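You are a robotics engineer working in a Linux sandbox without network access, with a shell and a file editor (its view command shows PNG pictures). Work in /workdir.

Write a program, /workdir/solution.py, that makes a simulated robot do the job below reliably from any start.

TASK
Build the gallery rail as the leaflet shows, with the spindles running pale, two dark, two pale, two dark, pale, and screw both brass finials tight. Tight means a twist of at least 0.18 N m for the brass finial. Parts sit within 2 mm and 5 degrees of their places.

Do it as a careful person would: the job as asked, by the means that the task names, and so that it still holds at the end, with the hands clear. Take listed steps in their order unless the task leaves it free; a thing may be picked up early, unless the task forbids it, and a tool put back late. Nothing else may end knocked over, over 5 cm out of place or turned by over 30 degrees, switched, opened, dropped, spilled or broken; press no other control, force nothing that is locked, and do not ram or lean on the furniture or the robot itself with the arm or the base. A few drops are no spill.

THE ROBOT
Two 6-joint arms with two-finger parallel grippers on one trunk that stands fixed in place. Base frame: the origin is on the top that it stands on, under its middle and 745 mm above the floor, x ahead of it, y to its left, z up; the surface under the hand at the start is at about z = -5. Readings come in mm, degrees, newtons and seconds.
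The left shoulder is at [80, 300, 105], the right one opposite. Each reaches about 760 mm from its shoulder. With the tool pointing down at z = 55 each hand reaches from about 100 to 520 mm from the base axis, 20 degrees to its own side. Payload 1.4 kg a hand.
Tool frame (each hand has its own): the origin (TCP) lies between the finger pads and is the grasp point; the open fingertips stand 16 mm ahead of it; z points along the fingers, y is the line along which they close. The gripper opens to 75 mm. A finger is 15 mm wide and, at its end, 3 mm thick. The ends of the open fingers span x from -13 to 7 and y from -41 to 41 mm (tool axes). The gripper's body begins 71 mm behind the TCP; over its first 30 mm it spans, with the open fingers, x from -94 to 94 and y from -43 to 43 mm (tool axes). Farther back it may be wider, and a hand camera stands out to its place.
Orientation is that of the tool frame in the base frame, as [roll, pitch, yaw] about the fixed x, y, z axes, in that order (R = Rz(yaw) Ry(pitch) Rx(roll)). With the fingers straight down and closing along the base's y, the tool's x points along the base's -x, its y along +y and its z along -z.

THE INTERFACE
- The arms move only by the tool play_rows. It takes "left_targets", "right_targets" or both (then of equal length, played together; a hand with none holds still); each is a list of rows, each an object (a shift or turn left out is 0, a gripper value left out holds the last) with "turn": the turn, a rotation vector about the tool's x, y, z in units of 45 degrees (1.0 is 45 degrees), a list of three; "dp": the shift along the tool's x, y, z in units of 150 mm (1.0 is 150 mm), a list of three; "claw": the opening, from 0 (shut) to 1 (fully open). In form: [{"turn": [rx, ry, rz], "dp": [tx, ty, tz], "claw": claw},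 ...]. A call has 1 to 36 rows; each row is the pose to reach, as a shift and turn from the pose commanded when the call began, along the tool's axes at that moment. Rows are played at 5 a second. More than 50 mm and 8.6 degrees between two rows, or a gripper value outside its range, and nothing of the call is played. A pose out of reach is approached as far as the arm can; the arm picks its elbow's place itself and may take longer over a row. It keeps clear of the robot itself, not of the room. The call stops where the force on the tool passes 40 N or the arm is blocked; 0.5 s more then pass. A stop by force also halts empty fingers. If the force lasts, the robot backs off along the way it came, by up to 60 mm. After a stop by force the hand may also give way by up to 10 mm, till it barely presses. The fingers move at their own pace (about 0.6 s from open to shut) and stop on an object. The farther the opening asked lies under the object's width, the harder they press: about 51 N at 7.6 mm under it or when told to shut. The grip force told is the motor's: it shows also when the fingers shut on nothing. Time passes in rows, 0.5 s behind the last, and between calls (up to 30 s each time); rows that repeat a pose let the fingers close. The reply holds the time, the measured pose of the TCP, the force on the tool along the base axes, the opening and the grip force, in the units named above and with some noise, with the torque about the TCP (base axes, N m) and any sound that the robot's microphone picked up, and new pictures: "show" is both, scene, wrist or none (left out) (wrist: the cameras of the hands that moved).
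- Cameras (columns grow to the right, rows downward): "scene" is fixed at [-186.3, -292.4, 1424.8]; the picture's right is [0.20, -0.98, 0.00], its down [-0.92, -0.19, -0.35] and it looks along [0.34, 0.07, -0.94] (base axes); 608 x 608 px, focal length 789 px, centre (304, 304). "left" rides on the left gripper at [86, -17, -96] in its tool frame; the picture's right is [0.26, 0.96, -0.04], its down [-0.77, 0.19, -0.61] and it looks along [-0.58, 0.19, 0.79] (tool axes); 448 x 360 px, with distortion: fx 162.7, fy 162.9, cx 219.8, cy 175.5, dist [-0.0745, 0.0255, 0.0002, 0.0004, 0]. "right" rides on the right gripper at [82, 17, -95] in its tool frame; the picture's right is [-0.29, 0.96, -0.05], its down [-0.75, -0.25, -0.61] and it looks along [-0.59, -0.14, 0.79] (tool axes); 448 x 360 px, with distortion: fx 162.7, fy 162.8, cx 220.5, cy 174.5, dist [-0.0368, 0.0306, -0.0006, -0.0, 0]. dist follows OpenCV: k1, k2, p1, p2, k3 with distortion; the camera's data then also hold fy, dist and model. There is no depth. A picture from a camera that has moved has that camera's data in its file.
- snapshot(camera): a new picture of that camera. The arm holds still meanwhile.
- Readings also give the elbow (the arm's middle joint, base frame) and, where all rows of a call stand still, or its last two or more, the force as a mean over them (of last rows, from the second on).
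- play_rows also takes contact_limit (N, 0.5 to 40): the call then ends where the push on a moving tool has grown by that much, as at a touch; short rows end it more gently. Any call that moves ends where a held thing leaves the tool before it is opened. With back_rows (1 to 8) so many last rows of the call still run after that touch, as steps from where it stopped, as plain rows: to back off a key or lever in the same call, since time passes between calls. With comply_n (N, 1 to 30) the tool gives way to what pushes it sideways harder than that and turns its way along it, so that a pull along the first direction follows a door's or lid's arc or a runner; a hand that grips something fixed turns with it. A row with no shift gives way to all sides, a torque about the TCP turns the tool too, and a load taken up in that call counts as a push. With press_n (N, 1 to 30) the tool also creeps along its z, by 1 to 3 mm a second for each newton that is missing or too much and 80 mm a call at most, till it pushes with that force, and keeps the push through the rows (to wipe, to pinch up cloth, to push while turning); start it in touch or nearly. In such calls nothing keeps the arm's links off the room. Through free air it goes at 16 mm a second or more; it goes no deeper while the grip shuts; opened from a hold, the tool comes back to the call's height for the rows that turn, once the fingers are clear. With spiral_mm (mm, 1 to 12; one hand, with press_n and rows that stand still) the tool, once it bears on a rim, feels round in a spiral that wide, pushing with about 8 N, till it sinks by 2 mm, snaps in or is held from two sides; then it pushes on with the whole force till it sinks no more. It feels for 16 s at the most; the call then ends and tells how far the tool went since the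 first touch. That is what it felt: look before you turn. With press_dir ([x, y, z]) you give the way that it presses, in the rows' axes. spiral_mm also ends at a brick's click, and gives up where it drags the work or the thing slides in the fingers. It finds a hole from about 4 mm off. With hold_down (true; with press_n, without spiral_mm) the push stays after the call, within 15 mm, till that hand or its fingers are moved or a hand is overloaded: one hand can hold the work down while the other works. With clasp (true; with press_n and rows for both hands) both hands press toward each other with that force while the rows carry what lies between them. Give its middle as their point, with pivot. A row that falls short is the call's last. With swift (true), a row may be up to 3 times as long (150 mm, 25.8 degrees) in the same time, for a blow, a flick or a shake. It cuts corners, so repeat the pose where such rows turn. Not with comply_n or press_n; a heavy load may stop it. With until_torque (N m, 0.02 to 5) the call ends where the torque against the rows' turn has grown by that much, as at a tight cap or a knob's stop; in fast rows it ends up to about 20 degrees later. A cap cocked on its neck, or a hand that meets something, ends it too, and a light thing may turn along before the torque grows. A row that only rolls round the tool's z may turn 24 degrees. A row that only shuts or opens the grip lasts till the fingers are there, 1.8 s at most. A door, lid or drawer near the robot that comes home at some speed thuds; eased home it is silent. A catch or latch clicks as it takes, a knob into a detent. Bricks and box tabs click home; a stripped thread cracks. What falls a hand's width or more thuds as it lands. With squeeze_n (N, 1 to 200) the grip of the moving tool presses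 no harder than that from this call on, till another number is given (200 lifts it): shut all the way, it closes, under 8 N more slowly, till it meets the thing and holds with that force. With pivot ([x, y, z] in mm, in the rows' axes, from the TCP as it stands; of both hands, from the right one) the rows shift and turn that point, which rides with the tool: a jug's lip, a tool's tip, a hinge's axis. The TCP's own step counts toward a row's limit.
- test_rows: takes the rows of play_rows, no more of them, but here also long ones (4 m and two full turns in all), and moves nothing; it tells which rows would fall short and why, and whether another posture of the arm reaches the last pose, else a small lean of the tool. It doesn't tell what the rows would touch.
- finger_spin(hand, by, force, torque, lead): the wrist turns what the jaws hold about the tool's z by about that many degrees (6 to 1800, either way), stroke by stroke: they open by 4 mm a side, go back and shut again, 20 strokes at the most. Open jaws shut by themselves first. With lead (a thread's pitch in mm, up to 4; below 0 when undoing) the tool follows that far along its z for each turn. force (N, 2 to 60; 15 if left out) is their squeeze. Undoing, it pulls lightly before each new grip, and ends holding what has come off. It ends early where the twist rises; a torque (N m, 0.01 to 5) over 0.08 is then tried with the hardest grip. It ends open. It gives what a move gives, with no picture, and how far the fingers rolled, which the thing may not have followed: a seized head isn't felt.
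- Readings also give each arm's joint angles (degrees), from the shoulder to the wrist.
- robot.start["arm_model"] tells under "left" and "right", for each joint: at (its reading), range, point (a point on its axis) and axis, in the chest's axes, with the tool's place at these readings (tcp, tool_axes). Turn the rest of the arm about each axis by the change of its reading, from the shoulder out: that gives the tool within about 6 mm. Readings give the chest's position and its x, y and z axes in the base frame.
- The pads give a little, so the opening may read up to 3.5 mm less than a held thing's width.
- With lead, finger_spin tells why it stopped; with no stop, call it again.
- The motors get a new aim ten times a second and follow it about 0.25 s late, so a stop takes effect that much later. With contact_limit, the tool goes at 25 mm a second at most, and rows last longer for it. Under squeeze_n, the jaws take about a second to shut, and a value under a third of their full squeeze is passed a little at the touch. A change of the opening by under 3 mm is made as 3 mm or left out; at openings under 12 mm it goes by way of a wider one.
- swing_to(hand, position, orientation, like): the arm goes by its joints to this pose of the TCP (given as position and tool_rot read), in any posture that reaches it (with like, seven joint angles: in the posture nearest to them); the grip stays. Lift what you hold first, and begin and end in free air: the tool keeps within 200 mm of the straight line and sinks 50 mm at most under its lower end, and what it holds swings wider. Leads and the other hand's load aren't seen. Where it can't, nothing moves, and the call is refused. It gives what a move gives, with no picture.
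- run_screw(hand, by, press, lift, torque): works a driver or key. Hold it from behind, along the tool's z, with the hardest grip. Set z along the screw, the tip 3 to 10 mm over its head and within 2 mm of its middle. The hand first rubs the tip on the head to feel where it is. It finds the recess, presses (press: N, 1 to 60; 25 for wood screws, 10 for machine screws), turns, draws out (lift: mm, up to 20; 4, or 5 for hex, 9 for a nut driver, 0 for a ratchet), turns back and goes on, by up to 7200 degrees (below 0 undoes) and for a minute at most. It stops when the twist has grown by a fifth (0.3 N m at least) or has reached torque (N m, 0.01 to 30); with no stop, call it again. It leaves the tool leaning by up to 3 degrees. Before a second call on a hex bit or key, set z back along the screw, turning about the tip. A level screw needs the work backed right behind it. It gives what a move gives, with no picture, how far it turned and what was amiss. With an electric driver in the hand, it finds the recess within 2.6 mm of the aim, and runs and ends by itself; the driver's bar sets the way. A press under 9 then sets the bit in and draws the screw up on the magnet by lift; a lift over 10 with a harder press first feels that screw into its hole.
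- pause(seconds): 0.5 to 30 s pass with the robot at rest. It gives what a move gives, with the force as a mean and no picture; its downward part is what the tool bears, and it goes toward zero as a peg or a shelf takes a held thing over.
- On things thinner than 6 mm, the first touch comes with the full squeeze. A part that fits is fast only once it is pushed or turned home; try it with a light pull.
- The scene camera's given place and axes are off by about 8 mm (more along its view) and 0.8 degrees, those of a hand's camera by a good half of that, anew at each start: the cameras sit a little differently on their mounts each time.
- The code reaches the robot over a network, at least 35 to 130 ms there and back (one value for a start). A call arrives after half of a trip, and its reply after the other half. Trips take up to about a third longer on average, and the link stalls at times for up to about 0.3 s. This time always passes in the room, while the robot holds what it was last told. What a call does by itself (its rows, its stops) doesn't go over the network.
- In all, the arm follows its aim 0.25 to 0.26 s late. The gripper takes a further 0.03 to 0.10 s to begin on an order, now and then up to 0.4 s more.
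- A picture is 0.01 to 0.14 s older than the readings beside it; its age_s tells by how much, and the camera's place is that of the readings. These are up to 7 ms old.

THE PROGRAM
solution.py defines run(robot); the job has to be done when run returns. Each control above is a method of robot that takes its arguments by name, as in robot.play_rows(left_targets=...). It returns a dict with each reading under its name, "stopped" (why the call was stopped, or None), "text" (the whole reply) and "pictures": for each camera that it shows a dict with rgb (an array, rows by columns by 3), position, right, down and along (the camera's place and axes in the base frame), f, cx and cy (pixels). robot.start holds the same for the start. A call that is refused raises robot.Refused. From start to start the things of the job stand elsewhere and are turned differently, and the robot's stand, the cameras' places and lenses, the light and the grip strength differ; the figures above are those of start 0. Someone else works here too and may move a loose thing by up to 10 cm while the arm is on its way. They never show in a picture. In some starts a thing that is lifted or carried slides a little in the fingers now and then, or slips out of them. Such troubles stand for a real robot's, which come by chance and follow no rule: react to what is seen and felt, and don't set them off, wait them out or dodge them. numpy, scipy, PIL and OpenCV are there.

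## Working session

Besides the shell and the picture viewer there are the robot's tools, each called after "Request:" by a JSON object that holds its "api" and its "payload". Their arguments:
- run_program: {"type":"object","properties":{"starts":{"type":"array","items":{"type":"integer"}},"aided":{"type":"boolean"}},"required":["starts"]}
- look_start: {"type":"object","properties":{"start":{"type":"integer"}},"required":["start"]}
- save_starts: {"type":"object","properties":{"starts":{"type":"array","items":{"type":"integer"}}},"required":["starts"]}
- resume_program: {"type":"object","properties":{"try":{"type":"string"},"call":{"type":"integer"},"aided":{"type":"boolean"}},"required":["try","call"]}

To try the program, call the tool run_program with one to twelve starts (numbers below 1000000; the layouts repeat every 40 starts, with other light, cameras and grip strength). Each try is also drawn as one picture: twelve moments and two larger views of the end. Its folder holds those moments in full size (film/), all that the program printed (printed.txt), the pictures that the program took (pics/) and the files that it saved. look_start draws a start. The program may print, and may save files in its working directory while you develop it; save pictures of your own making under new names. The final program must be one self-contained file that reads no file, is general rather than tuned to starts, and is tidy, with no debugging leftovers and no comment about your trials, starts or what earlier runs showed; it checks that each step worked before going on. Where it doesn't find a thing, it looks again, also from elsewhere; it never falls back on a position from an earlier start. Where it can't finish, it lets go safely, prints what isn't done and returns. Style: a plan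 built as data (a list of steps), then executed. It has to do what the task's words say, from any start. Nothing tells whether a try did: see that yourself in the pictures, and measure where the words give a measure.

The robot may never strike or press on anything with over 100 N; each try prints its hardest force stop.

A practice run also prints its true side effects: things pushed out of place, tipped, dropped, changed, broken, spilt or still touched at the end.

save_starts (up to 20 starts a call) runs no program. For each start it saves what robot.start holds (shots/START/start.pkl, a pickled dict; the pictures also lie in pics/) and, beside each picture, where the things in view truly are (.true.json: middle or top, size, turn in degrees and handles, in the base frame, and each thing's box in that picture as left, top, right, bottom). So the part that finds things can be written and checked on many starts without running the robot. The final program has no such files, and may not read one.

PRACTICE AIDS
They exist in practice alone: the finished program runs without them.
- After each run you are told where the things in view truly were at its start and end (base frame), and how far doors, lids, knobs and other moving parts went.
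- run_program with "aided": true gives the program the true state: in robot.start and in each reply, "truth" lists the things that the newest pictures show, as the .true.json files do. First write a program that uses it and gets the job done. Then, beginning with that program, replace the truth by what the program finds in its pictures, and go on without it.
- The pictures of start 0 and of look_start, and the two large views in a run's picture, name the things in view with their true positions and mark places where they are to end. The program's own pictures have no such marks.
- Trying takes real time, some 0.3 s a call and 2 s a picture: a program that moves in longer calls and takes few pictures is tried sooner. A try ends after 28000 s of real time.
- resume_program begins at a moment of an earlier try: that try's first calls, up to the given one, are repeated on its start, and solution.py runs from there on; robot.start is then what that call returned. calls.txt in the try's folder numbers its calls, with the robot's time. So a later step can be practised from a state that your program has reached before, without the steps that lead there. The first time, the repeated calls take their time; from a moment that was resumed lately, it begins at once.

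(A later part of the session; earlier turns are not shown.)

```bash
cd /workdir && cat src/d_shapes.py src/e_views.py src/f_calibration.py
```

```text
# ----------------------------------------------------------------------------- the things of the job

@dataclass(eq=False)
class Shape:
    """A kind of thing.  Its frame stands on the middle of its foot, with z along its axis."""
    name: str
    colour: str                 # which of a view's colour maps shows it
    pieces: list                # corner points of its convex pieces
    boxes: list                 # what a hand must keep clear of
    stances: list               # how it can rest, as its frame in a level frame on the table
    twins: np.ndarray           # the turns that leave it looking the same
    marks: tuple = ()           # rims of holes: points, the ways into the holes, the faces they are in

    def __post_init__(self):
        corners = np.vstack(self.pieces)
        self.bounds = box(corners.min(0), corners.max(0))
        self.middle, self.size = origin(self.bounds.frame), 2 * self.bounds.half
        count = 40 + int(self.size.max() / 4)
        rim = self.bounds.along_edges(count)
        self.around = self.middle + rim + np.sign(rim) * (np.abs(rim) == self.bounds.half) * self.depths(count)
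        rim = self.bounds.along_edges(count)
        nearest = corners[norm(rim[:, None] + self.middle - corners).argmin(1)] - self.middle
        rim = rim if len(self.pieces) == 1 else nearest
        self.inside = self.middle + np.sign(rim) * np.maximum(np.abs(rim) - self.depths(count), 0)
        radius = max(self.size.min() / 2, 3)
        tip = self.bounds.half * (self.size == self.size.max()) * (1 - radius / self.size.max())
        self.balls = ball_row(self.middle - tip, self.middle + tip, np.median(self.bounds.half) * 1.15,
                              int(self.size.max() / radius / 1.5) + 1)

    def depths(self, count):
        """Distances from the surface for probes, from close to it to as far as suits the size."""
        return np.geomspace(2, 4 + np.median(self.size) / 4, count)[:, None]


@dataclass(eq=False)
class Thing:
    shape: Shape
    frame: np.ndarray
    label: str = ""

    def boxes(self):
        return [part.moved(self.frame) for part in self.shape.boxes]

    def middle(self):
        return origin(self.frame @ shift(self.shape.middle))


def circle(count):
    return rotation(np.arange(count)[:, None] * 360 / count * UP)[:, :, 0]


def turned(*sections):
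    """Convex pieces of a turned part, each from its heights and radii."""
    return [np.vstack([circle(20) * radius + height * UP for height, radius in section]) for section in sections]


def upright(width, depth, bottom, top):
    return box((-width / 2, -depth / 2, bottom), (width / 2, depth / 2, top))


def spins(count):
    return turn(UP, np.arange(count) * 360 / count)


def lying(length, radius):
    return shift((-length / 2, 0, radius)) @ turn(Y, 90)


def rims(centres, radius, face, square=False):
    """Marks for round or square holes in a face that looks up (1) or down (-1)."""
    ways = np.repeat(circle(4), 2, 0) if square else circle(8)
    along = np.cross(ways, UP) * np.resize([0.45, -0.45], 8)[:, None] * square
    points = np.vstack([centre + (ways + along) * radius for centre in np.array(centres, float)])
    return points, np.tile(-ways, (len(centres), 1)), np.tile(face * UP, (len(points), 1))


def boxy(name, colour, boxes, stances, twins, *marks):
    return Shape(name, colour, [part.corners() for part in boxes], boxes, stances, twins,
                 tuple(np.vstack(column) for column in zip(*marks)))


AS_IS = np.eye(4)
HOLES = [np.array([40.0 * number - 140, 0, 0]) for number in range(8)]
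RODS = [np.array([-180.0, 0, 0]), np.array([180.0, 0, 0])]
BOARD_THICKNESS, ROD_TOP, POST_HEIGHT, RAIL_THICKNESS = 28.0, 87.0, 60.0, 16.0
TABLE, SPINDLE_TENON, POST_TENON = -BOARD_THICKNESS, 15.0, 17.0
BLOCK_HOLES = [np.array([x, y, 24 - SPINDLE_TENON]) for x in (-25.0, 25.0) for y in (-66, -22, 22, 66)]

BOARD = boxy("board", "warm", [box((-215, -25, -BOARD_THICKNESS), (215, 85, 0))], [], spins(1))
BOARD_TOP = boxy("board top", "warm", [box((-215, -25, -0.01), (215, 85, 0))], [], spins(1),
                 rims(HOLES, 4.2, 1), rims(RODS, 8.2, 1, square=True))
CLAMPS = boxy("clamps", "any", [upright(66, 32, -BOARD_THICKNESS, 18).moved(shift((x, 67, 0))) for x in (-231, 231)],
              [], spins(1))
ROD = boxy("rod", "any", [upright(6, 6, 0, ROD_TOP)], [], spins(1))
SPINDLE = Shape("spindle", "any",
                turned([(0, 2.6), (1.5, 4), (15, 4)], [(15, 8), (21.5, 8), (24, 5)],
                       [(24, 4.8), (30, 7.3), (35, 8), (42, 7.2), (57, 4.6)], [(57, 5.5), (60, 5.5)],
                       [(60, 7), (75, 7)], [(75, 4), (81.5, 4), (83, 2.6)]),
                [upright(8, 8, 0, 83), upright(15, 15, 15, 75)], [lying(83, 8)], spins(24))
POST = boxy("post", "warm", [upright(24, 24, POST_TENON, 77), upright(16, 16, 0, POST_TENON)],
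            [AS_IS, lying(77, 12), shift(77 * UP) @ turn(X, 180)], spins(4))
RAIL = boxy("rail", "warm", [upright(400, 26, 0, RAIL_THICKNESS)], [AS_IS], spins(2),
            rims([rod + RAIL_THICKNESS * UP for rod in RODS], 3.5, 1))
FINIAL = Shape("finial", "warm",
               turned([(0, 11), (3.5, 11)], [(3.5, 7), (9.5, 7)],
                      [(9.5, 7), (12.5, 10.5), (17, 13), (24, 13), (29.5, 10), (33, 5.5), (34, 2)]),
               [upright(22, 22, 0, 34)], [lying(34, 13), AS_IS], spins(24))
SPINDLE_BLOCK = boxy("spindle block", "any", [upright(90, 176, 0, 24)], [AS_IS], spins(2))
POST_BLOCK = boxy("post block", "dark", [upright(110, 60, 0, 24)],
                  [AS_IS, shift((0, 12, 30)) @ turn(X, 90), lying(24, 55)], spins(2))
LEAFLET = boxy("leaflet", "bright", [upright(420, 4, 0, 304)], [turn(X, -30)], spins(1))
LEAFLET.boxes.append(box((-210, 0, 0), (210, 195, 6)).moved(turn(X, 30)))

# ----------------------------------------------------------------------------- pictures

TINTS = np.array([[1, 0, 0.06], [-1, 0.3, 0.06], [0, -0.3, 0.06]], np.float32)
GAMMA, EDGE_NOISE = 2.2, 0.45
NEAREST = 12.0


def ramp(image, low, high):
    """From -1 at the low value to 1 at the high one."""
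    return np.clip(2 * (image - low) / (high - low) - 1, -1, 1)


def camera_pose(picture):
    left, _, right = np.linalg.svd(np.column_stack([picture[axis] for axis in ("right", "down", "along")]))
    return pose(left @ right, picture["position"])


class View:
    """A picture without lens distortion, its camera's pose, and where the robot fills it."""

    def __init__(self, picture, frame, arm=None, joints=None):
        self.frame, self.arm, self.joints, self.anchored = frame, arm, joints, False
        self.focal = picture["f"]
        self.centre = np.array([picture["cx"], picture["cy"]])
        height, width = picture["rgb"].shape[:2]
        self.size = np.array([width, height])
        lens, plain = (np.array([[self.focal, 0, self.centre[0]], [0, fy, self.centre[1]], [0, 0, 1]])
                       for fy in (picture.get("fy", self.focal), self.focal))
        columns, rows = cv2.initUndistortRectifyMap(lens, np.array(picture.get("dist", np.zeros(5)), float), None,
                                                    plain, (width, height), cv2.CV_32FC1)
        self.rgb = cv2.remap(picture["rgb"].astype(np.float32), columns, rows, cv2.INTER_CUBIC)
        self.tints = 55 * (np.maximum(self.rgb, 0) / 120) ** GAMMA @ TINTS
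        self.blind = ((columns < 2) | (rows < 2) | (columns > width - 3) | (rows > height - 3)).astype(np.uint8)
        self.blind[[0, 1, -2, -1]] = self.blind[:, [0, 1, -2, -1]] = 1

    @property
    def eye(self):
        return origin(self.frame)

    def local(self, points):
        return (points - self.eye) @ self.frame[:3, :3]

    def flatten(self, local):
        """Pixels of points in the camera's frame; far outside the picture for those behind it."""
        depth = local[..., 2:]
        return np.where(depth > 1, local[..., :2] / np.maximum(depth, 1) * self.focal + self.centre, -1e4)

    def project(self, points):
        return self.flatten(self.local(points))

    def look_up(self, image, pixels):
        cells = np.clip(pixels + 0.5, 0, self.size - 1).astype(int)
        return image[cells[..., 1], cells[..., 0]]

    def hull(self, corners):
        """The corners of a convex piece that outline it, in order and in the camera's frame."""
        local = self.local(corners)
        ahead, behind = local[local[:, 2] >= NEAREST], local[local[:, 2] < NEAREST]
        if len(ahead) and len(behind):
            share = (ahead[:, None, 2:] - NEAREST) / (ahead[:, None, 2:] - behind[:, 2:])
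            ahead = np.vstack([ahead, *(ahead[:, None] + share * (behind - ahead[:, None]))])
        if len(ahead) < 3:
            return None
        return ahead[cv2.convexHull(self.flatten(ahead).astype(np.float32), returnPoints=False)[:, 0]]

    def mask(self, pieces, balls=(), margin=2):
        """The pixels that convex pieces and balls fill."""
        image = np.zeros(self.blind.shape, np.uint8)
        for hull in map(self.hull, pieces):
            if hull is not None:
                cv2.fillConvexPoly(image, np.round(self.flatten(hull)).astype(np.int32), 1)
        for ball in balls:
            way = unit(ball[:3] - self.eye)
            side = unit(np.cross(way, (0.6, 0.1, 0.8)))
            hull = self.hull(ball[:3] + ball[3] * 1.05 * circle(12)[:, :2] @ (side, np.cross(way, side)))
            if hull is not None:
                cv2.fillConvexPoly(image, np.round(self.flatten(hull)).astype(np.int32), 1)
        return cv2.dilate(image, np.ones((2 * margin + 1,) * 2, np.uint8))

    def colour_map(self, colour, known=()):
        """1 where the picture has that colour, -1 where it has not, 0 on the robot and on known things."""
        red, green, blue = np.moveaxis(cv2.GaussianBlur(self.rgb, (0, 0), 0.7), -1, 0)
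        redness, yellowness = (red - green) / (red + green + 20), (green - blue) / (green + blue + 20)
        table = (self.blind == 0) & (redness <= np.percentile(redness[self.blind == 0], 25))
        redness, yellowness = redness - np.median(redness[table]), yellowness - np.median(yellowness[table])
        brightness = green / np.median(green[table])
        image = ramp(redness, 0.03, 0.07)
        if colour == "warm":
            image = np.minimum(image, ramp(redness + yellowness / 2, 0.08, 0.16))
        elif colour == "dark":
            image = np.minimum(image, ramp(brightness, 1.0, 0.8))
        elif colour == "bright":
            image = np.minimum(image, ramp(brightness, 0.7, 1.0))
        pieces = [place(thing.frame, piece) for thing in known for piece in thing.shape.pieces]
        return image * (1 - (self.blind | self.mask(pieces, margin=3)))

    def hole_map(self):
        """1 on small dark spots within brighter wood, fading over a few pixels around them."""
        red = cv2.GaussianBlur(self.rgb[..., 0], (0, 0), 0.7)
        around = cv2.morphologyEx(red, cv2.MORPH_CLOSE, np.ones((11, 11)))
        wood = cv2.blur(self.colour_map("warm"), (13, 13)) > 0.5
        spots = wood & (red < 0.8 * around) & (red == ndimage.minimum_filter(red, 7))
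        return 1 / (1 + (ndimage.distance_transform_edt(~spots) / 4) ** 2) * (1 - self.blind)

    def hidden(self, points, things):
        """Which points lie outside the picture, on the robot, or behind one of the things."""
        hidden = self.look_up(self.blind, self.project(points)) > 0
        for thing in things:
            for part in thing.boxes():
                hidden |= part.entry(self.eye, points - self.eye, margin=2.0) < 0.98
        return hidden

    def presence(self, image, shape, frames):
        """1 where the colour map shows the shape at a pose and stops at its outline, -1 where it is not there."""
        between = inverse(self.frame) @ frames
        probes = self.look_up(image, self.flatten(place(between, shape.inside)))
        inside = probes.sum(-1) / np.maximum(np.abs(probes).sum(-1), 0.4 * len(shape.inside))
        likely = inside > 0
        eyes = origin(inverse(between[likely]))[:, None]
        clear = np.isinf(shape.bounds.entry(eyes, shape.around - eyes, margin=1.0))
        probes = self.look_up(image, self.flatten(place(between[likely], shape.around))) * clear
        inside[likely] *= np.maximum(-probes, 0).sum(-1) / np.maximum(np.abs(probes).sum(-1), 0.15 * len(shape.around))
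        return inside

    def coverage(self, image, shape, expected):
        """A score for poses near the expected one: how much of the colour the shape's box covers there."""
        core = self.mask([place(expected, shape.bounds.corners())]) * (1 - self.blind)
        pixels = np.argwhere(ndimage.maximum_filter(core, 71) * (image != 0))[:, ::-1]
        sample = pixels[RANDOM.permutation(len(pixels))[:2000]]
        rays = np.column_stack([sample - self.centre, np.full(len(sample), self.focal)])
        values = self.look_up(image, sample) * len(pixels) / max(len(sample), 1) / max(core.sum(), 500)

        def score(frames):
            cameras = inverse(frames) @ self.frame
            ways = rays @ np.swapaxes(cameras[:, :3, :3], 1, 2)
            return np.isfinite(shape.bounds.entry(origin(cameras)[:, None], ways)) @ values

        return score

    def outline(self, shape, frame):
        """Points of the shape, in its own frame, where the picture should show an edge, and the ways out."""
        hulls = [hull for hull in (self.hull(place(frame, piece)) for piece in shape.pieces) if hull is not None]
        points, normals, borders = [np.zeros((0, 3))], [np.zeros((0, 2))], []
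        for hull in hulls:
            pixels = self.flatten(hull)
            outward = unit((np.roll(pixels, -1, 0) - pixels)[:, ::-1] * (1, -1))
            borders.append((outward, (outward * pixels).sum(-1)))
            sides = np.roll(hull, -1, 0) - hull
            ends = np.cumsum(norm(sides))
            spacing = max(2.0 * norm(hull.mean(0)) / self.focal, ends[-1] / 150)
            stations = np.arange(spacing / 2, ends[-1], spacing)
            index = np.searchsorted(ends, stations)
            points.append(hull[index] + sides[index] * (1 - (ends[index] - stations) / norm(sides[index]))[:, None])
            normals.append(outward[index])
        points, normals = np.vstack(points), np.vstack(normals)
        beside = self.flatten(points) + 1.5 * normals
        for outward, reach in borders:
            free = (beside @ outward.T - reach).max(-1) > 0.7
            points, normals, beside = points[free], normals[free], beside[free]
        return place(inverse(frame) @ self.frame, points), normals

    def rims(self, shape, frame):
        """The shape's marks that face the camera, as points in its own frame and ways out in the picture."""
        points, ways, faces = shape.marks
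        facing = (unit(origin(inverse(frame) @ self.frame) - points) * faces).sum(-1) > 0.25
        points, ways, faces = points[facing], ways[facing], faces[facing]
        here, along, out = (self.project(place(frame, points + step)) for step in (0, np.cross(ways, faces), ways))
        normals = unit((along - here)[:, ::-1] * (1, -1))
        return points, normals * np.sign((normals * (out - here)).sum(-1))[:, None]

    def edges(self, pixels, normals, reach):
        """How far along each normal the colour leaves that of the inside, and whether it clearly does."""
        offsets = np.arange(-reach - 2, reach + 2.1, 0.5)
        spots = (pixels[:, None] + offsets[:, None] * normals[:, None]).astype(np.float32)
        profile = cv2.remap(self.tints, spots[..., 0], spots[..., 1], cv2.INTER_LINEAR)
        own = np.median(self.look_up(self.tints, pixels - min(reach, 3) * normals), 0)
        slope = ndimage.gaussian_filter1d(profile, 1.4, axis=1, order=1)
        strength = norm(slope)
        peak = (strength >= np.roll(strength, 1, 1)) & (strength > np.roll(strength, -1, 1))
        merit = strength * peak * (((profile - own) * slope).sum(-1) > 0) * np.exp(-(offsets / reach) ** 2)
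        merit[:, np.abs(offsets) > reach] = 0
        rows, best = np.arange(len(pixels)), np.clip(merit.argmax(1), 1, len(offsets) - 2)
        before, at, after = (strength[rows, best + step] for step in (-1, 0, 1))
        between = np.clip((before - after) / np.minimum(before - 2 * at + after, -1e-6) / 2, -1, 1)
        return offsets[best] + between / 2, (merit[rows, best] > 0) & (at > 0.15 + 0.05 * profile[..., 2].max(1))


@dataclass
class Fit:
    frame: np.ndarray
    information: np.ndarray     # what the pictures alone tell about a step of the frame
    matched: int                # how many points of the outline lie on an edge
    share: float                # their share of those in sight


def looseness(turns, shifts):
    """The information of a guess that may be off by these angles and lengths along its own axes."""
    return np.diag(np.concatenate([np.broadcast_to(turns, 3), np.broadcast_to(shifts, 3)]) ** -2.0)


def fit(views, shape, guess, prior, others, reaches=(4, 3, 2, 2), stance=AS_IS):
    """The frame near the guess in which the shape, standing in that stance, lies on the views' edges."""
    frame = guess
    for reach in reaches:
        rows, misses, seen = [np.zeros((0, 6))], [np.zeros(0)], 0
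        for view in views:
            points, normals = view.outline(shape, frame @ stance)
            if shape.marks and reach <= 3:
                points, normals = map(np.vstack, zip((points, normals), view.rims(shape, frame @ stance)))
            visible = ~view.hidden(place(frame @ stance, points), others)
            if not visible.any():
                continue
            points, normals, seen = place(stance, points[visible]), normals[visible], seen + visible.sum()
            moved = view.project(place(nudged(frame, np.vstack([np.zeros(6), np.eye(6) * 0.01])), points))
            offsets, clear = view.edges(moved[0], normals, reach)
            rows.append(((moved[1:] - moved[0]) * normals).sum(-1).T[clear] / 0.01)
            misses.append(offsets[clear])
        rows, misses = np.vstack(rows), np.concatenate(misses)
        step, pull = np.zeros(6), prior @ difference(frame, guess)
        for scale in (reach, reach / 2, reach / 4, reach / 4):
            weights = 1 / (1 + ((misses - rows @ step) / scale) ** 2) / (EDGE_NOISE * reach / 2) ** 2
            information = rows.T * weights @ rows
            step = np.linalg.solve(information + prior, rows.T * weights @ misses + pull)
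        frame = nudged(frame, step)
    matched = int((np.abs(misses - rows @ step) < 1).sum())
    return Fit(frame, information, matched, matched / max(seen, 1))

# ----------------------------------------------------------------------------- what the readings miss

# An arm's errors: joint offsets, sag per N m, and steps of the camera on its mount and of the arm on its foot.
OFFSETS, SAG, MOUNT, FOOT = slice(0, 6), slice(6, 10), slice(10, 16), slice(16, 22)
USUAL_ERRORS = np.array([0] * 6 + [0.03, 0.07, 0.3, 0.8] + [0] * 12)
ERROR_SPREAD = np.array([1.2, 0.7, 0.9, 2, 2, 3] + [0.02, 0.05, 0.1, 0.25] + [0.5] * 3 + [4] * 3 + [0.3, 1, 0.1, 2, 2.5, 1.5])
JOINT_PLAY = np.array([0.14, 0.06, 0.06, 0.08, 0.08, 0.1])
BOARD_SPREAD = np.array([15.0, 15, 5, 3])
TABLE_HEIGHT = -5.0


def true_joints(side, joints, errors):
    return joints + errors[..., OFFSETS] + (errors[..., SAG] * gravity_torques(side, joints)) @ np.eye(6)[1:5]


def footing(side, errors):
    """How the whole arm stands off its drawing, in the base frame."""
    return nudged(shift(shoulder(side)), errors[..., FOOT]) @ shift(-shoulder(side))


@dataclass
class Sighting:
    """The board as a hand's camera saw it."""
    side: int
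    joints: np.ndarray
    board: np.ndarray
    information: np.ndarray


class Calibration:
    """Finds the board's place and each arm's errors from all sightings of the board."""

    def __init__(self, mounts):
        self.mounts = mounts
        self.values = np.concatenate([(0, 0, BOARD_THICKNESS + TABLE_HEIGHT, 0), USUAL_ERRORS, USUAL_ERRORS])
        self.expected = self.values.copy()
        self.spread = np.concatenate([BOARD_SPREAD, ERROR_SPREAD, ERROR_SPREAD])
        self.covariance = np.diag(self.spread ** 2)
        self.sightings = []

    @staticmethod
    def columns(side):
        """Where the board's place and this arm's errors stand among the values."""
        return np.concatenate([np.arange(4), 4 + np.arange(len(ERROR_SPREAD)) + len(ERROR_SPREAD) * (side < 0)])

    def errors(self, side):
        return self.values[self.columns(side)[4:]]

    def board(self):
        return flat(self.values[:4])

    def expect_board(self, spot):
        self.values[:4] = self.expected[:4] = spot

    def knows(self, arm):
        return arm is not None and sum(sighting.side == arm.side for sighting in self.sightings) >= 4

    def mount(self, side):
        return nudged(self.mounts[side], self.errors(side)[MOUNT])

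    def predict(self, side, joints):
        """The board in the camera's frame at each of these readings, and its step for each value."""
        values = self.values[self.columns(side)]
        values = values + np.vstack([0 * values, 0.01 * np.eye(len(values))])[:, None]
        errors = values[..., 4:]
        tools = footing(side, errors) @ tool_pose(side, true_joints(side, joints, errors))
        boards = inverse(tools @ nudged(self.mounts[side], errors[..., MOUNT])) @ flat(values[..., :4])
        return boards[0], np.moveaxis(difference(boards[0], boards[1:]), 0, -1) / 0.01

    @staticmethod
    def play(slopes):
        """The covariance of the board's step that the joints' play makes."""
        return slopes[..., 4:10] * JOINT_PLAY ** 2 @ np.swapaxes(slopes[..., 4:10], -1, -2)

    def doubt(self, side, joints):
        """The covariance of the board's step from where a picture at these readings should show it."""
        slopes, columns = self.predict(side, joints[None])[1][0], self.columns(side)
        return slopes @ self.covariance[np.ix_(columns, columns)] @ slopes.T + self.play(slopes)

    def weigh(self, side, sightings):
        boards, slopes = self.predict(side, np.array([sighting.joints for sighting in sightings]))
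        misses = difference(boards, np.array([sighting.board for sighting in sightings]))
        information = np.array([sighting.information for sighting in sightings])
        return misses, slopes, information @ np.linalg.inv(np.eye(6) + self.play(slopes) @ information)

    def add(self, sighting):
        """Takes a sighting in; gives the joints' play that explains what is left of it."""
        self.sightings.append(sighting)
        for _ in range(3 if len(self.sightings) < 20 else 1):
            information, pull = np.diag(self.spread ** -2), (self.expected - self.values) / self.spread ** 2
            for side in {sighting.side for sighting in self.sightings}:
                misses, slopes, weights = self.weigh(side, [each for each in self.sightings if each.side == side])
                surprise = np.einsum("ni,nij,nj->n", misses, weights, misses)
                weights = weights / (1 + surprise / (20 + 3 * np.median(surprise)))[:, None, None]
                columns = self.columns(side)
                information[np.ix_(columns, columns)] += np.einsum("nia,nij,njb->ab", slopes, weights, slopes)
                pull[columns] += np.einsum("nia,nij,nj->a", slopes, weights, misses)
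            self.covariance = np.linalg.inv(information)
            self.values = self.values + self.covariance @ pull
        miss, slopes, weights = (each[0] for each in self.weigh(sighting.side, [sighting]))
        return JOINT_PLAY ** 2 * (slopes[:, 4:10].T @ weights @ miss)
```

```bash
cd /workdir && cat src/g_paths.py src/h_arm.py src/i_survey.py
```

```text
# ----------------------------------------------------------------------------- finding ways

SWEEP = np.array([6.0, 6, 6, 3.5, 3, 2.5])      # about how far a degree of each joint moves the hand
JOINT_RESERVE = np.array([3.0, 3, 22, 3, 12, 3])
ROBOT_GAP, TRAVEL_GAP = 35.0, 18.0


class Trouble(Exception):
    """A step cannot go on as planned."""


def in_range(joints, reserve=0.0):
    low, high = JOINT_LOW + JOINT_RESERVE + reserve, JOINT_HIGH - np.minimum(JOINT_RESERVE, 12) - reserve
    return ((joints >= low) & (joints <= high)).all(-1)


def effort(start, end):
    return norm((end - start) * SWEEP)


def stretch(start, end, spacing=10.0):
    return np.linspace(start, end, int(effort(start, end) / spacing) + 2)


@dataclass
class Room:
    """What one arm has to keep clear of."""
    side: int
    stand: np.ndarray           # the frame in which its joints are reckoned
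    carried: np.ndarray         # balls that cover the hand and its load, in the tool frame
    boxes: list
    robot: np.ndarray           # balls that cover the rest of the robot

    def clearance(self, joints):
        """The smallest gap at each of these postures; a gap to the robot counts for less."""
        balls = arm_balls(self.side, self.stand, joints, self.carried)
        trunk, links = len(LINK_BALLS[0]), sum(map(len, LINK_BALLS))
        own, balls = balls[:, :trunk + len(LINK_BALLS[1])], balls[:, trunk:]
        centres, radii = balls[..., :3], balls[..., 3]
        gaps = centres[..., 2] - radii - TABLE
        for part in self.boxes:
            near = centres[..., 2] - radii < part.corners()[:, 2].max() + 2 * TRAVEL_GAP
            gaps[near] = np.minimum(gaps[near], part.distance(centres[near]) - radii[near])
        bulky = balls[:, radii[0] > 8]
        others = (cdist(bulky[..., :3].reshape(-1, 3), self.robot[:, :3]) - self.robot[:, 3]).min(1)
        others = (others.reshape(len(balls), -1) - bulky[..., 3]).min(1)
        hand = balls[:, links - trunk:][:, self.carried[:, 3] > 8]
        itself = (norm(hand[:, :, None, :3] - own[:, None, :, :3]) - hand[:, :, None, 3] - own[:, None, :, 3]).min((1, 2))
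        return np.minimum(gaps.min(1), np.minimum(others, itself) - ROBOT_GAP + TRAVEL_GAP)

    def way(self, start, goal):
        """Postures that lead from one to the other through free air; it may be tight near both ends."""
        ends = np.array([start, goal])
        tight = self.clearance(ends) - 1

        def free_part(one, other):
            path = stretch(one, other)
            needed = np.minimum((tight + 0.12 * effort(ends, path[:, None])).min(1), TRAVEL_GAP)
            return path[:np.append(self.clearance(path) < needed, True).argmax()], len(path)

        def free(one, other):
            path, length = free_part(one, other)
            return len(path) == length

        def grow(tree, target):
            branch = min(tree, key=lambda branch: effort(branch[-1], target))
            path, length = free_part(branch[-1], target)
            if len(path) > 2 or len(path) == length:
                tree.append(branch + [path[-1 if len(path) == length else -2]])
            return len(path) == length

        trees = [[start]], [[goal]]
        for number in range(400):
            one, other = trees[number % 2], trees[1 - number % 2]
            if number:
                target = start + RANDOM.random() * (goal - start) + RANDOM.normal(size=6) * min(8 + number / 2, 45)
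                grow(one, np.clip(target, JOINT_LOW + JOINT_RESERVE, JOINT_HIGH - np.minimum(JOINT_RESERVE, 12)))
            if grow(other, one[-1][-1]):
                return shortened(trees[0][-1] + trees[1][-1][::-1][1:], free)
        raise Trouble("there is no free way for the arm")


def shortened(corners, free):
    for _ in range(25 * (len(corners) > 2)):
        first, last = np.sort(RANDOM.integers(len(corners) - 1, size=2))
        one, other = (corners[index] + RANDOM.random() * (corners[index + 1] - corners[index]) for index in (first, last))
        if first < last and free(one, other):
            corners = corners[:first + 1] + [one, other] + corners[last + 1:]
    return np.vstack([stretch(one, other, 5.0) for one, other in zip(corners, corners[1:])])

# ----------------------------------------------------------------------------- the robot at work

ROW_SHIFT, ROW_TURN, MOST_ROWS = 44.0, 7.6, 36
LAG_SHARE = np.array([0.6, 0.6, 0.3])
PARKED = np.array([-70.0, 0, 88, 84, 90, 0])


class Bench:
    """The robot and what is known of the things before it.  Poses are in the board's frame."""

    def __init__(self, robot):
        self.robot, self.reply = robot, robot.start
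        self.arms = [Arm(self, name) for name in SIDES]
        self.calibration = Calibration({arm.side: inverse(arm.read_tool()) @ camera_pose(robot.start["pictures"][arm.name])
                                        for arm in self.arms})
        self.things = []
        self.board_found = False

    def call(self, control, **arguments):
        try:
            self.reply = getattr(self.robot, control)(**arguments)
        except self.robot.Refused as refusal:
            raise Trouble(f"the robot refused a move ({refusal})") from refusal
        return self.reply

    def base(self):
        return inverse(self.calibration.board())

    def but(self, *things):
        return [thing for thing in self.things if thing not in things]

    def all_of(self, *shapes):
        return [thing for thing in self.things if thing.shape in shapes]

    def blank_robot(self, view, own=None):
        """Marks the pixels that the robot fills."""
        pieces = [part.moved(self.base()).corners() for part in FOOT_PLATES]
        balls = [move_balls(self.base(), TRUNK_BALLS)]
        for arm in self.arms:
            if arm is own:
                tool = view.frame @ inverse(self.calibration.mount(arm.side))
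                pieces += [place(tool, piece) for piece in hand_outlines(arm.opening)]
            balls.append(arm_balls(arm.side, arm.stand(), arm.true(arm.joints), arm.balls()[:0 if arm is own else None]))
        view.blind |= view.mask(pieces, margin=3 if self.calibration.knows(own) else 8)
        view.blind |= view.mask([], np.vstack(balls), margin=3)


class Arm:
    def __init__(self, bench, name):
        self.bench, self.name, self.side = bench, name, SIDES[name]
        self.trim = np.zeros(6)     # the joints' play, as last seen
        self.held = self.grip = self.first_grip = None
        self.command = self.read_tool()

    @property
    def other(self):
        return next(arm for arm in self.bench.arms if arm is not self)

    def reading(self, name):
        return self.bench.reply[f"{self.name}_{name}"]

    def read_tool(self):
        return pose(Rotation.from_euler("xyz", self.reading("tool_rot"), degrees=True).as_matrix(), self.reading("position"))

    @property
    def joints(self):
        joints = joints_for(self.side, self.read_tool())
        return joints if np.isfinite(joints).all() else np.delete(self.reading("joint angles"), 2)

    @property
    def opening(self):
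        return self.reading("gripper_width")

    def true(self, joints):
        return true_joints(self.side, joints, self.bench.calibration.errors(self.side)) + self.trim

    def stand(self):
        return self.bench.base() @ footing(self.side, self.bench.calibration.errors(self.side))

    def tool(self, joints=None):
        """Where the tool truly is at these readings."""
        return self.stand() @ tool_pose(self.side, self.true(self.joints if joints is None else joints))

    def posture(self, tools):
        """The readings at which the tool truly is at these poses."""
        wanted = joints_for(self.side, inverse(self.stand()) @ tools)
        known = np.isfinite(wanted).all(-1, keepdims=True)
        wanted = joints = np.where(known, wanted, JOINT_LOW - 90)
        for _ in range(2):
            joints = joints + wanted - self.true(joints)
        return joints

    def balls(self, opening=None, load=None):
        """Balls that cover the hand and a load, which is a shape and its frame in the tool's."""
        balls = hand_balls(self.side, self.opening if opening is None else opening)
        return balls if load is None else np.vstack([balls, move_balls(load[1], load[0].balls)])

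    def load(self):
        return self.held and (self.held.shape, self.grip)

    def room(self, opening=None, load=None, without=(), alone=True):
        """What this arm has to keep clear of; alone, it takes the other arm to be parked."""
        base, other = self.bench.base(), self.other
        boxes = [part for thing in self.bench.but(*without) for part in thing.boxes()]
        rest = arm_balls(other.side, base, PARKED if alone else other.joints, other.balls(load=other.load()))
        return Room(self.side, self.stand(), self.balls(opening, load), boxes + [part.moved(base) for part in FOOT_PLATES],
                    np.vstack([move_balls(base, TRUNK_BALLS), rest[rest[:, 3] > 8]]))

    def play(self, tools, opening=None, **options):
        rows = [{"turn": list(step[:3] / 45), "dp": list(step[3:] / 150)} for step in difference(self.command, tools)]
        if opening is not None:
            rows = [dict(row, claw=float(np.clip(opening / FULL_OPENING, 0, 1))) for row in rows]
        reply = self.bench.call("play_rows", **{f"{self.name}_targets": rows}, **options)
        self.command = self.read_tool() if reply["stopped"] else tools[-1]
        return reply

    def send(self, postures, opening=None, **options):
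        """Plays one row for each posture, working off part of the lag; tells why the robot stopped, if it did."""
        lag = origin(self.read_tool()) - origin(self.command)
        self.command = shift(lag * LAG_SHARE) @ self.command
        self.command = self.command @ pose(rotation(difference(self.command, self.read_tool())[:3] * LAG_SHARE[2]))
        for first in range(0, len(postures), MOST_ROWS):
            tools = tool_pose(self.side, postures[first:first + MOST_ROWS])
            reply = self.play(tools, opening, **options)
            if reply["stopped"]:
                trace(self.name, "stopped:", reply["stopped"], self.reading("contact_force"))  # dev
                return reply["stopped"]
            for why in (value for key, value in reply.items() if "out of reach" in key):
                trace(self.name, "short:", why, self.joints)  # dev
                self.command = tools[int(re.search(r"\d+", why).group()) - 1]
                self.play(blend(self.command, self.read_tool(), np.linspace(0.25, 1, 4)))
                return "out of reach"
        return None

    def follow(self, path, speed=1.0, opening=None, **options):
        """Moves along postures that lie close together, at a share of the top speed."""
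        tools = tool_pose(self.side, path)
        steps = difference(tools[:-1], tools[1:])
        clock = np.append(0, np.cumsum(np.maximum(norm(steps[:, :3]) / ROW_TURN, norm(steps[:, 3:]) / ROW_SHIFT)) / speed)
        ticks = np.linspace(0, clock[-1], int(clock[-1]) + 2)[1:]
        return self.send(np.column_stack([np.interp(ticks, clock, column) for column in path.T]), opening, **options)

    def line(self, target, speed=0.4, **options):
        """Takes the tool straight to a pose."""
        start = self.tool()
        step = difference(start, target)
        path = self.posture(blend(start, target, np.linspace(0, 1, int(max(norm(step[:3]), norm(step[3:]) / 4)) + 2)))
        if not ((path > JOINT_LOW - 4) & (path < JOINT_HIGH + 4)).all():
            raise Trouble(f"the {self.name} arm does not reach that far")
        return self.follow(path, speed, **options)

    def settle(self, target, within=0.6, tries=4):
        """Works off what the joints' friction leaves between the tool and a pose, sideways above all."""
        for _ in range(tries):
            if norm((origin(self.tool()) - origin(target)) * (1, 1, 0.25)) < within:
                return
            self.line(target)

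    def sink(self, depth, force, pace=10.0):
        """Moves straight down at so many mm a second until it is that deep or meets that force."""
        steps = np.linspace(0, -depth, min(int(5 * depth / pace) + 2, MOST_ROWS))[1:, None]
        return self.play(shift(steps * self.stand()[2, :3]) @ self.command, contact_limit=force)["stopped"]

    def travel(self, goal, opening=None, alone=True):
        """Goes to a posture through free air, after the other arm has made way."""
        if alone:
            self.other.park()
        self.trim = np.zeros(6)
        for _ in range(4):
            widest = self.opening if opening is None else max(opening, self.opening)
            path = self.room(widest, self.load(), alone=False).way(self.true(self.joints), self.true(goal))
            stopped = self.follow(path + np.linspace(self.joints - path[0], goal - path[-1], len(path)), opening=opening)
            if effort(self.joints, goal) < 25:
                return
            if stopped not in (None, "out of reach"):
                raise Trouble(f"the {self.name} arm was stopped on its way ({stopped})")
            trace(self.name, "fell short", self.joints - goal)  # dev
        raise Trouble(f"the {self.name} arm does not get where it should")

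    def park(self):
        if effort(self.joints, PARKED) > 30:
            self.travel(PARKED, alone=False)

    def fingers(self, opening):
        self.play(np.array([self.command] * 3), opening)

    def look(self):
        """A picture from this hand; where it shows the board, it also improves the calibration."""
        calibration = self.bench.calibration
        picture = self.bench.robot.snapshot(camera=self.name)["pictures"][self.name]
        joints = joints_for(self.side, camera_pose(picture) @ inverse(calibration.mounts[self.side]))
        view = View(picture, self.tool(joints) @ calibration.mount(self.side), self, joints)
        self.bench.blank_robot(view, self)
        if self.bench.board_found:
            self.sight_board(view)
        seen(view)  # dev
        return view

    def sight_board(self, view):
        calibration = self.bench.calibration
        doubt = calibration.doubt(self.side, view.joints)
        view.frame = self.tool(view.joints) @ calibration.mount(self.side)
        covers = self.bench.but(*self.bench.all_of(BOARD))
        if self.held:
            covers = covers + [Thing(self.held.shape, self.tool(view.joints) @ self.grip)]
        found = align(view, doubt, covers)
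        step = difference(AS_IS, found.frame)
        view.anchored = found.matched >= 45 and found.share >= 0.72 and step @ np.linalg.solve(doubt, step) < 45
        if found.matched > 20: trace(self.name, "board", found.matched, found.share, step, step @ np.linalg.solve(doubt, step))  # dev
        if view.anchored:
            self.trim = calibration.add(Sighting(self.side, view.joints, inverse(view.frame) @ found.frame, found.information))
            view.frame = self.tool(view.joints) @ calibration.mount(self.side)


def align(view, doubt, covers):
    """Where the view shows the board, whose step from its expected pose has this covariance."""
    spread, prior = np.linalg.cholesky(doubt), np.linalg.inv(doubt) / 3
    if np.sqrt(np.trace(doubt[3:, 3:])) < 6 or view.hidden(BOARD.inside, []).mean() > 0.85:
        return fit([view], BOARD_TOP, AS_IS, prior, covers)
    covered, holes = view.coverage(view.colour_map("warm"), BOARD, AS_IS), view.hole_map()

    def score(steps):
        frames = nudged(AS_IS, steps @ spread.T)
        return covered(frames) + view.look_up(holes, view.project(place(frames, HOLES))).mean(-1) - norm(steps) ** 2 / 200

    fits = []
    while len(fits) < 4 and not any(each.share > 0.9 for each in fits):
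        guess = nudged(AS_IS, spread @ climb(score, RANDOM.normal(size=(500, 6)), 0.6, kept=15)[0])
        fits += [fit([view], BOARD_TOP, guess, prior, moved(covers, guess), reaches)
                 for reaches in ((3, 3, 2, 2), (6, 5, 4, 3, 2, 2))]
    return max(fits, key=lambda each: each.share)


def moved(things, frame):
    return [Thing(thing.shape, frame @ thing.frame) for thing in things]

# ----------------------------------------------------------------------------- finding things

LOOKOUT = np.array([0.0, -20, 100, 84, 90, 0])
SWINGS = (0, 55, -55)
WORK_AREA = np.array([[-120.0, -900], [850, 900]])
RESTING = looseness((0.5, 0.5, 10), (10, 10, 2))


def lookout(swing):
    return LOOKOUT + swing * np.eye(6)[0]


def sweep(bench, swings=SWINGS):
    """Pictures all round each arm, from close above its own foot; the arms end parked."""
    views = []
    for arm in bench.arms:
        for swing in swings:
            arm.travel(lookout(swing), FULL_OPENING if arm.held is None else None, alone=False)
            views.append(arm.look())
        arm.park()
    return views


def overview(bench):
    """The scene camera's picture, set right by the board."""
    picture = bench.robot.snapshot(camera="scene")["pictures"]["scene"]
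    view = View(picture, bench.base() @ camera_pose(picture))
    bench.blank_robot(view)
    if bench.board_found:
        slopes = difference(AS_IS, view.frame @ inverse(nudged(view.frame, np.eye(6) * 0.01))).T / 0.01
        doubt = slopes @ np.linalg.inv(looseness(0.8, 9)) @ slopes.T
        view.frame = inverse(align(view, doubt, bench.but(*bench.all_of(BOARD))).frame) @ view.frame
    seen(view)  # dev
    return view


def strewn(bench, count):
    """Random spots (x, y, z, heading) on the table before the robot."""
    spots = RANDOM.uniform([*WORK_AREA[0], 0, -180], [*WORK_AREA[1], 0, 180], (count, 4))
    spots[:, :2], spots[:, 2] = place(bench.base(), spots[:, :3])[:, :2], TABLE
    return spots


def scattered(centre, reach, count):
    return RANDOM.uniform([-reach, -reach, 0, -180], [reach, reach, 0, 180], (count, 4)) + (*centre[:2], TABLE, 0)


def search(views, shape, known, spots):
    """The spot and stance in which the views show the shape best, and how clearly (up to 1 a view)."""
    images = [view.colour_map(shape.colour, known) for view in views]
    spread = np.array([1, 1, 0, 0]) * np.median(shape.size) / 4 + [2, 2, 0, 1200 / shape.size.max()]
    found = []
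    for stance in shape.stances:
        def score(spots):
            return sum(view.presence(image, shape, flat(spots) @ stance) for view, image in zip(views, images))

        cores = place(flat(spots) @ stance, shape.middle + (shape.inside[:8] - shape.middle) / 2)
        promise = sum(view.look_up(image, view.project(cores)).mean(-1) for view, image in zip(views, images))
        spot, clarity = climb(score, spots[np.argsort(-promise)[:len(spots) // 25 + 100]], spread)
        found.append((clarity, spot, stance))
    return sorted(found, key=lambda each: -each[0])


def find_board(bench, views):
    """Makes the board the frame of everything; its row of holes is on the robot's side."""
    images = [view.colour_map("warm") for view in views]
    spots = RANDOM.uniform([100, -500, 0, -180], [600, 500, 0, 0], (6000, 4))
    spot, clarity = climb(lambda spots: sum(view.presence(image, BOARD, flat(spots)) for view, image in zip(views, images)),
                          spots, [20, 20, 0, 6])
    trace("board", spot, clarity)  # dev
    if clarity < 0.6:
        return False
    order = np.argsort([-view.presence(image, BOARD, flat([spot]))[0] for view, image in zip(views, images)])
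    bench.calibration.expect_board(spot + bench.calibration.values[:4])
    bench.things = [Thing(BOARD, AS_IS), Thing(CLAMPS, AS_IS)] + [Thing(ROD, shift(rod)) for rod in RODS]
    for view in (views[index] for index in order):
        if view.arm:
            view.arm.trim = np.zeros(6)
            view.arm.sight_board(view)
    bench.board_found = bool(bench.calibration.sightings)
    return bench.board_found


def viewpoints(arm, target, distances, lowest, without=(), count=2500):
    """Postures from which the hand's camera has a clear view of a point."""
    leans = RANDOM.normal(size=(count, 3)) * (22, 22, 0)
    tools = pose(rotation(leans)) @ turn(UP, RANDOM.uniform(-180, 180, count)) @ TOOL_DOWN
    cameras = tools @ arm.bench.calibration.mount(arm.side)
    ways = unit(RANDOM.uniform([-0.55, -0.7, 1], [0.55, -0.2, 1], (count, 3)))
    ways = (cameras[:, :3, :3] @ ways[..., None])[..., 0]
    eyes = target - ways * RANDOM.uniform(*distances, (count, 1))
    postures = arm.posture(shift(eyes - origin(cameras)) @ tools)
    good = in_range(postures, 4) & (ways[:, 2] < -0.55) & (origin(tools)[:, 2] + (eyes - origin(cameras))[:, 2] > lowest)
    for thing in arm.bench.but(*without):
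        for part in thing.boxes():
            good &= part.entry(eyes, target - eyes, margin=6) > 0.97
    postures, eyes = postures[good], eyes[good]
    if len(postures):
        good = arm.room(FULL_OPENING, arm.load()).clearance(arm.true(postures)) > 1.5 * TRAVEL_GAP
        postures, eyes = postures[good], eyes[good]
    return postures, eyes


def calibrate(bench, arm, count=6):
    """Looks at the board from postures that differ as much as they can."""
    views = []
    for _ in range(count):
        targets = [point + 20 * Y for point in (RODS[0] * 0.7, 0 * X, RODS[1] * 0.7)]
        postures = np.vstack([viewpoints(arm, target + UP, (210, 330), 130, count=1500)[0] for target in targets])
        if not len(postures):
            break
        earlier = np.array([each.joints for each in bench.calibration.sightings if each.side == arm.side] + [LOOKOUT])
        novelty = cdist(postures * (1, 1, 1, 1, 1.5, 0.7), earlier * (1, 1, 1, 1, 1.5, 0.7)).min(1)
        arm.travel(postures[(novelty - effort(arm.joints, postures) / 40).argmax()])
        views.append(arm.look())
    return views


def refresh(bench, views):
    """Gives earlier hand pictures the benefit of the calibration as it now stands."""
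    for view in views:
        if view.arm:
            view.arm.trim = np.zeros(6)
            view.frame = view.arm.tool(view.joints) @ bench.calibration.mount(view.arm.side)


def close_view(bench, target, earlier=(), without=(), distance=210):
    """A picture of a point from close by, and from another side than the earlier ones."""
    options = []
    for arm in bench.arms:
        for distances in ((distance - 30, distance + 50), (distance + 50, distance + 200)):
            postures, eyes = viewpoints(arm, target, distances, TABLE + 105, without)
            novelty = np.min([angle_between(eyes - target, view.eye - target) for view in earlier] + [np.full(len(eyes), 50)], 0)
            merit = novelty - norm(eyes - target) / 5 - effort(arm.joints, postures) / 30 - effort(arm.other.joints, PARKED) / 30
            options += [(value, arm, posture) for value, posture in zip(merit, postures)]
    if not options:
        raise Trouble("no hand gets a view of that spot")
    _, arm, posture = max(options, key=lambda option: option[0])
    arm.travel(posture, FULL_OPENING if arm.held is None else None)
    return arm.look()


def recognise(views, shapes, centre, reach, others):
    """The thing of one of these shapes whose outline the views show best near a point, if any."""
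    found = []
    for shape in shapes:
        for clarity, spot, stance in search(views, shape, others, scattered(centre, reach, 3000 + 100 * reach)):
            if clarity < 0.3 * len(views):
                continue
            endwise = abs(stance[2, 2]) < 0.5 and shape is not POST_BLOCK
            for swing in (0, 180) if endwise else (0, 30, 60) if shape is POST else (0,):
                fits = [fit([view], shape, flat(spot + (0, 0, 0, swing)), RESTING, others, (6, 4, 3, 2, 2), stance) for view in views]
                best = max(fits, key=lambda each: each.matched * each.share)
                apart = max(norm(origin(each.frame) - origin(best.frame)) for each in fits)
                merit = np.mean([each.share * min(each.matched / 12, 1) for each in fits]) + clarity / len(views) / 2 - apart / 100
                found.append((merit, Thing(shape, levelled(best.frame) @ stance)))
                trace("   ?", shape.name, round(stance[2, 2]), swing, clarity, [(f.matched, f.share) for f in fits], apart, merit)  # dev
    merit, thing = max(found, key=lambda each: each[0], default=(0, None))
    return thing if merit > 0.75 else None


def levelled(frame):
    return flat([*origin(frame)[:2], TABLE, heading(frame)])


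def find(bench, views, shapes):
    """Adds a thing of one of these shapes to those known: picks a likely spot, then looks at it closely."""
    mistaken = []
    for _ in range(4):
        spots = strewn(bench, 60000)
        for spot in mistaken:
            spots = spots[norm(spots[:, :2] - spot[:2]) > 70]
        clarity, spot, stance, shape = max((search(views, shape, bench.things, spots)[0] + (shape,) for shape in shapes),
                                           key=lambda each: each[0])
        trace("candidate", shape.name, clarity, place(bench.calibration.board(), [spot[:3]])[0])  # dev
        if clarity < 0.5:
            break
        guess = Thing(shape, flat(spot) @ stance)
        bench.things.append(guess)
        close, distance = [], max(210, 0.7 * shape.size.max())
        try:
            for _ in range(2):
                close.append(close_view(bench, guess.middle(), close, [guess], distance))
        except Trouble:
            close = []
        bench.things.remove(guess)
        views += close
        thing = close and recognise(close, shapes, spot, 40, bench.things)
        if thing:
            trace("found", thing.shape.name, place(bench.calibration.board(), [thing.middle()])[0], thing.frame[2, 2])  # dev
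            bench.things.append(thing)
            return thing
        mistaken.append(spot)
    return None


def sketch(bench, views, shape):
    """Enters a large thing where the views show it best, without a closer look."""
    clarity, spot, stance = search(views, shape, bench.but(*bench.all_of(shape)), strewn(bench, 60000))[0]
    trace("sketch", shape.name, clarity, place(bench.calibration.board(), [spot[:3]])[0])  # dev
    bench.things = bench.but(*bench.all_of(shape)) + [Thing(shape, flat(spot) @ stance)][:int(clarity > 0.5)]


def survey(bench):
    views = sweep(bench) + [overview(bench)]
    if not find_board(bench, views):
        views += sweep(bench, (80, 28, -28, -80))
        if not find_board(bench, views):
            raise Trouble("the board is nowhere to be seen")
    views = [view for view in views if view.arm] + [overview(bench)]
    refresh(bench, views)
    sketch(bench, views, LEAFLET)
    for arm in bench.arms:
        views += calibrate(bench, arm)
    refresh(bench, views)
    trace("calibration", bench.calibration.values[:4], bench.calibration.errors(1), bench.calibration.errors(-1))  # dev
    for shape in (LEAFLET, POST_BLOCK):
        sketch(bench, views, shape)
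    for shapes in ([RAIL], [SPINDLE_BLOCK]):
        find(bench, views, shapes)
    bench.things += [Thing(SPINDLE, block.frame @ shift(hole)) for block in bench.all_of(SPINDLE_BLOCK) for hole in BLOCK_HOLES]
    for _ in range(4):
        find(bench, views, [shape for shape in (POST, FINIAL) if len(bench.all_of(shape)) < 2])
    return views
```

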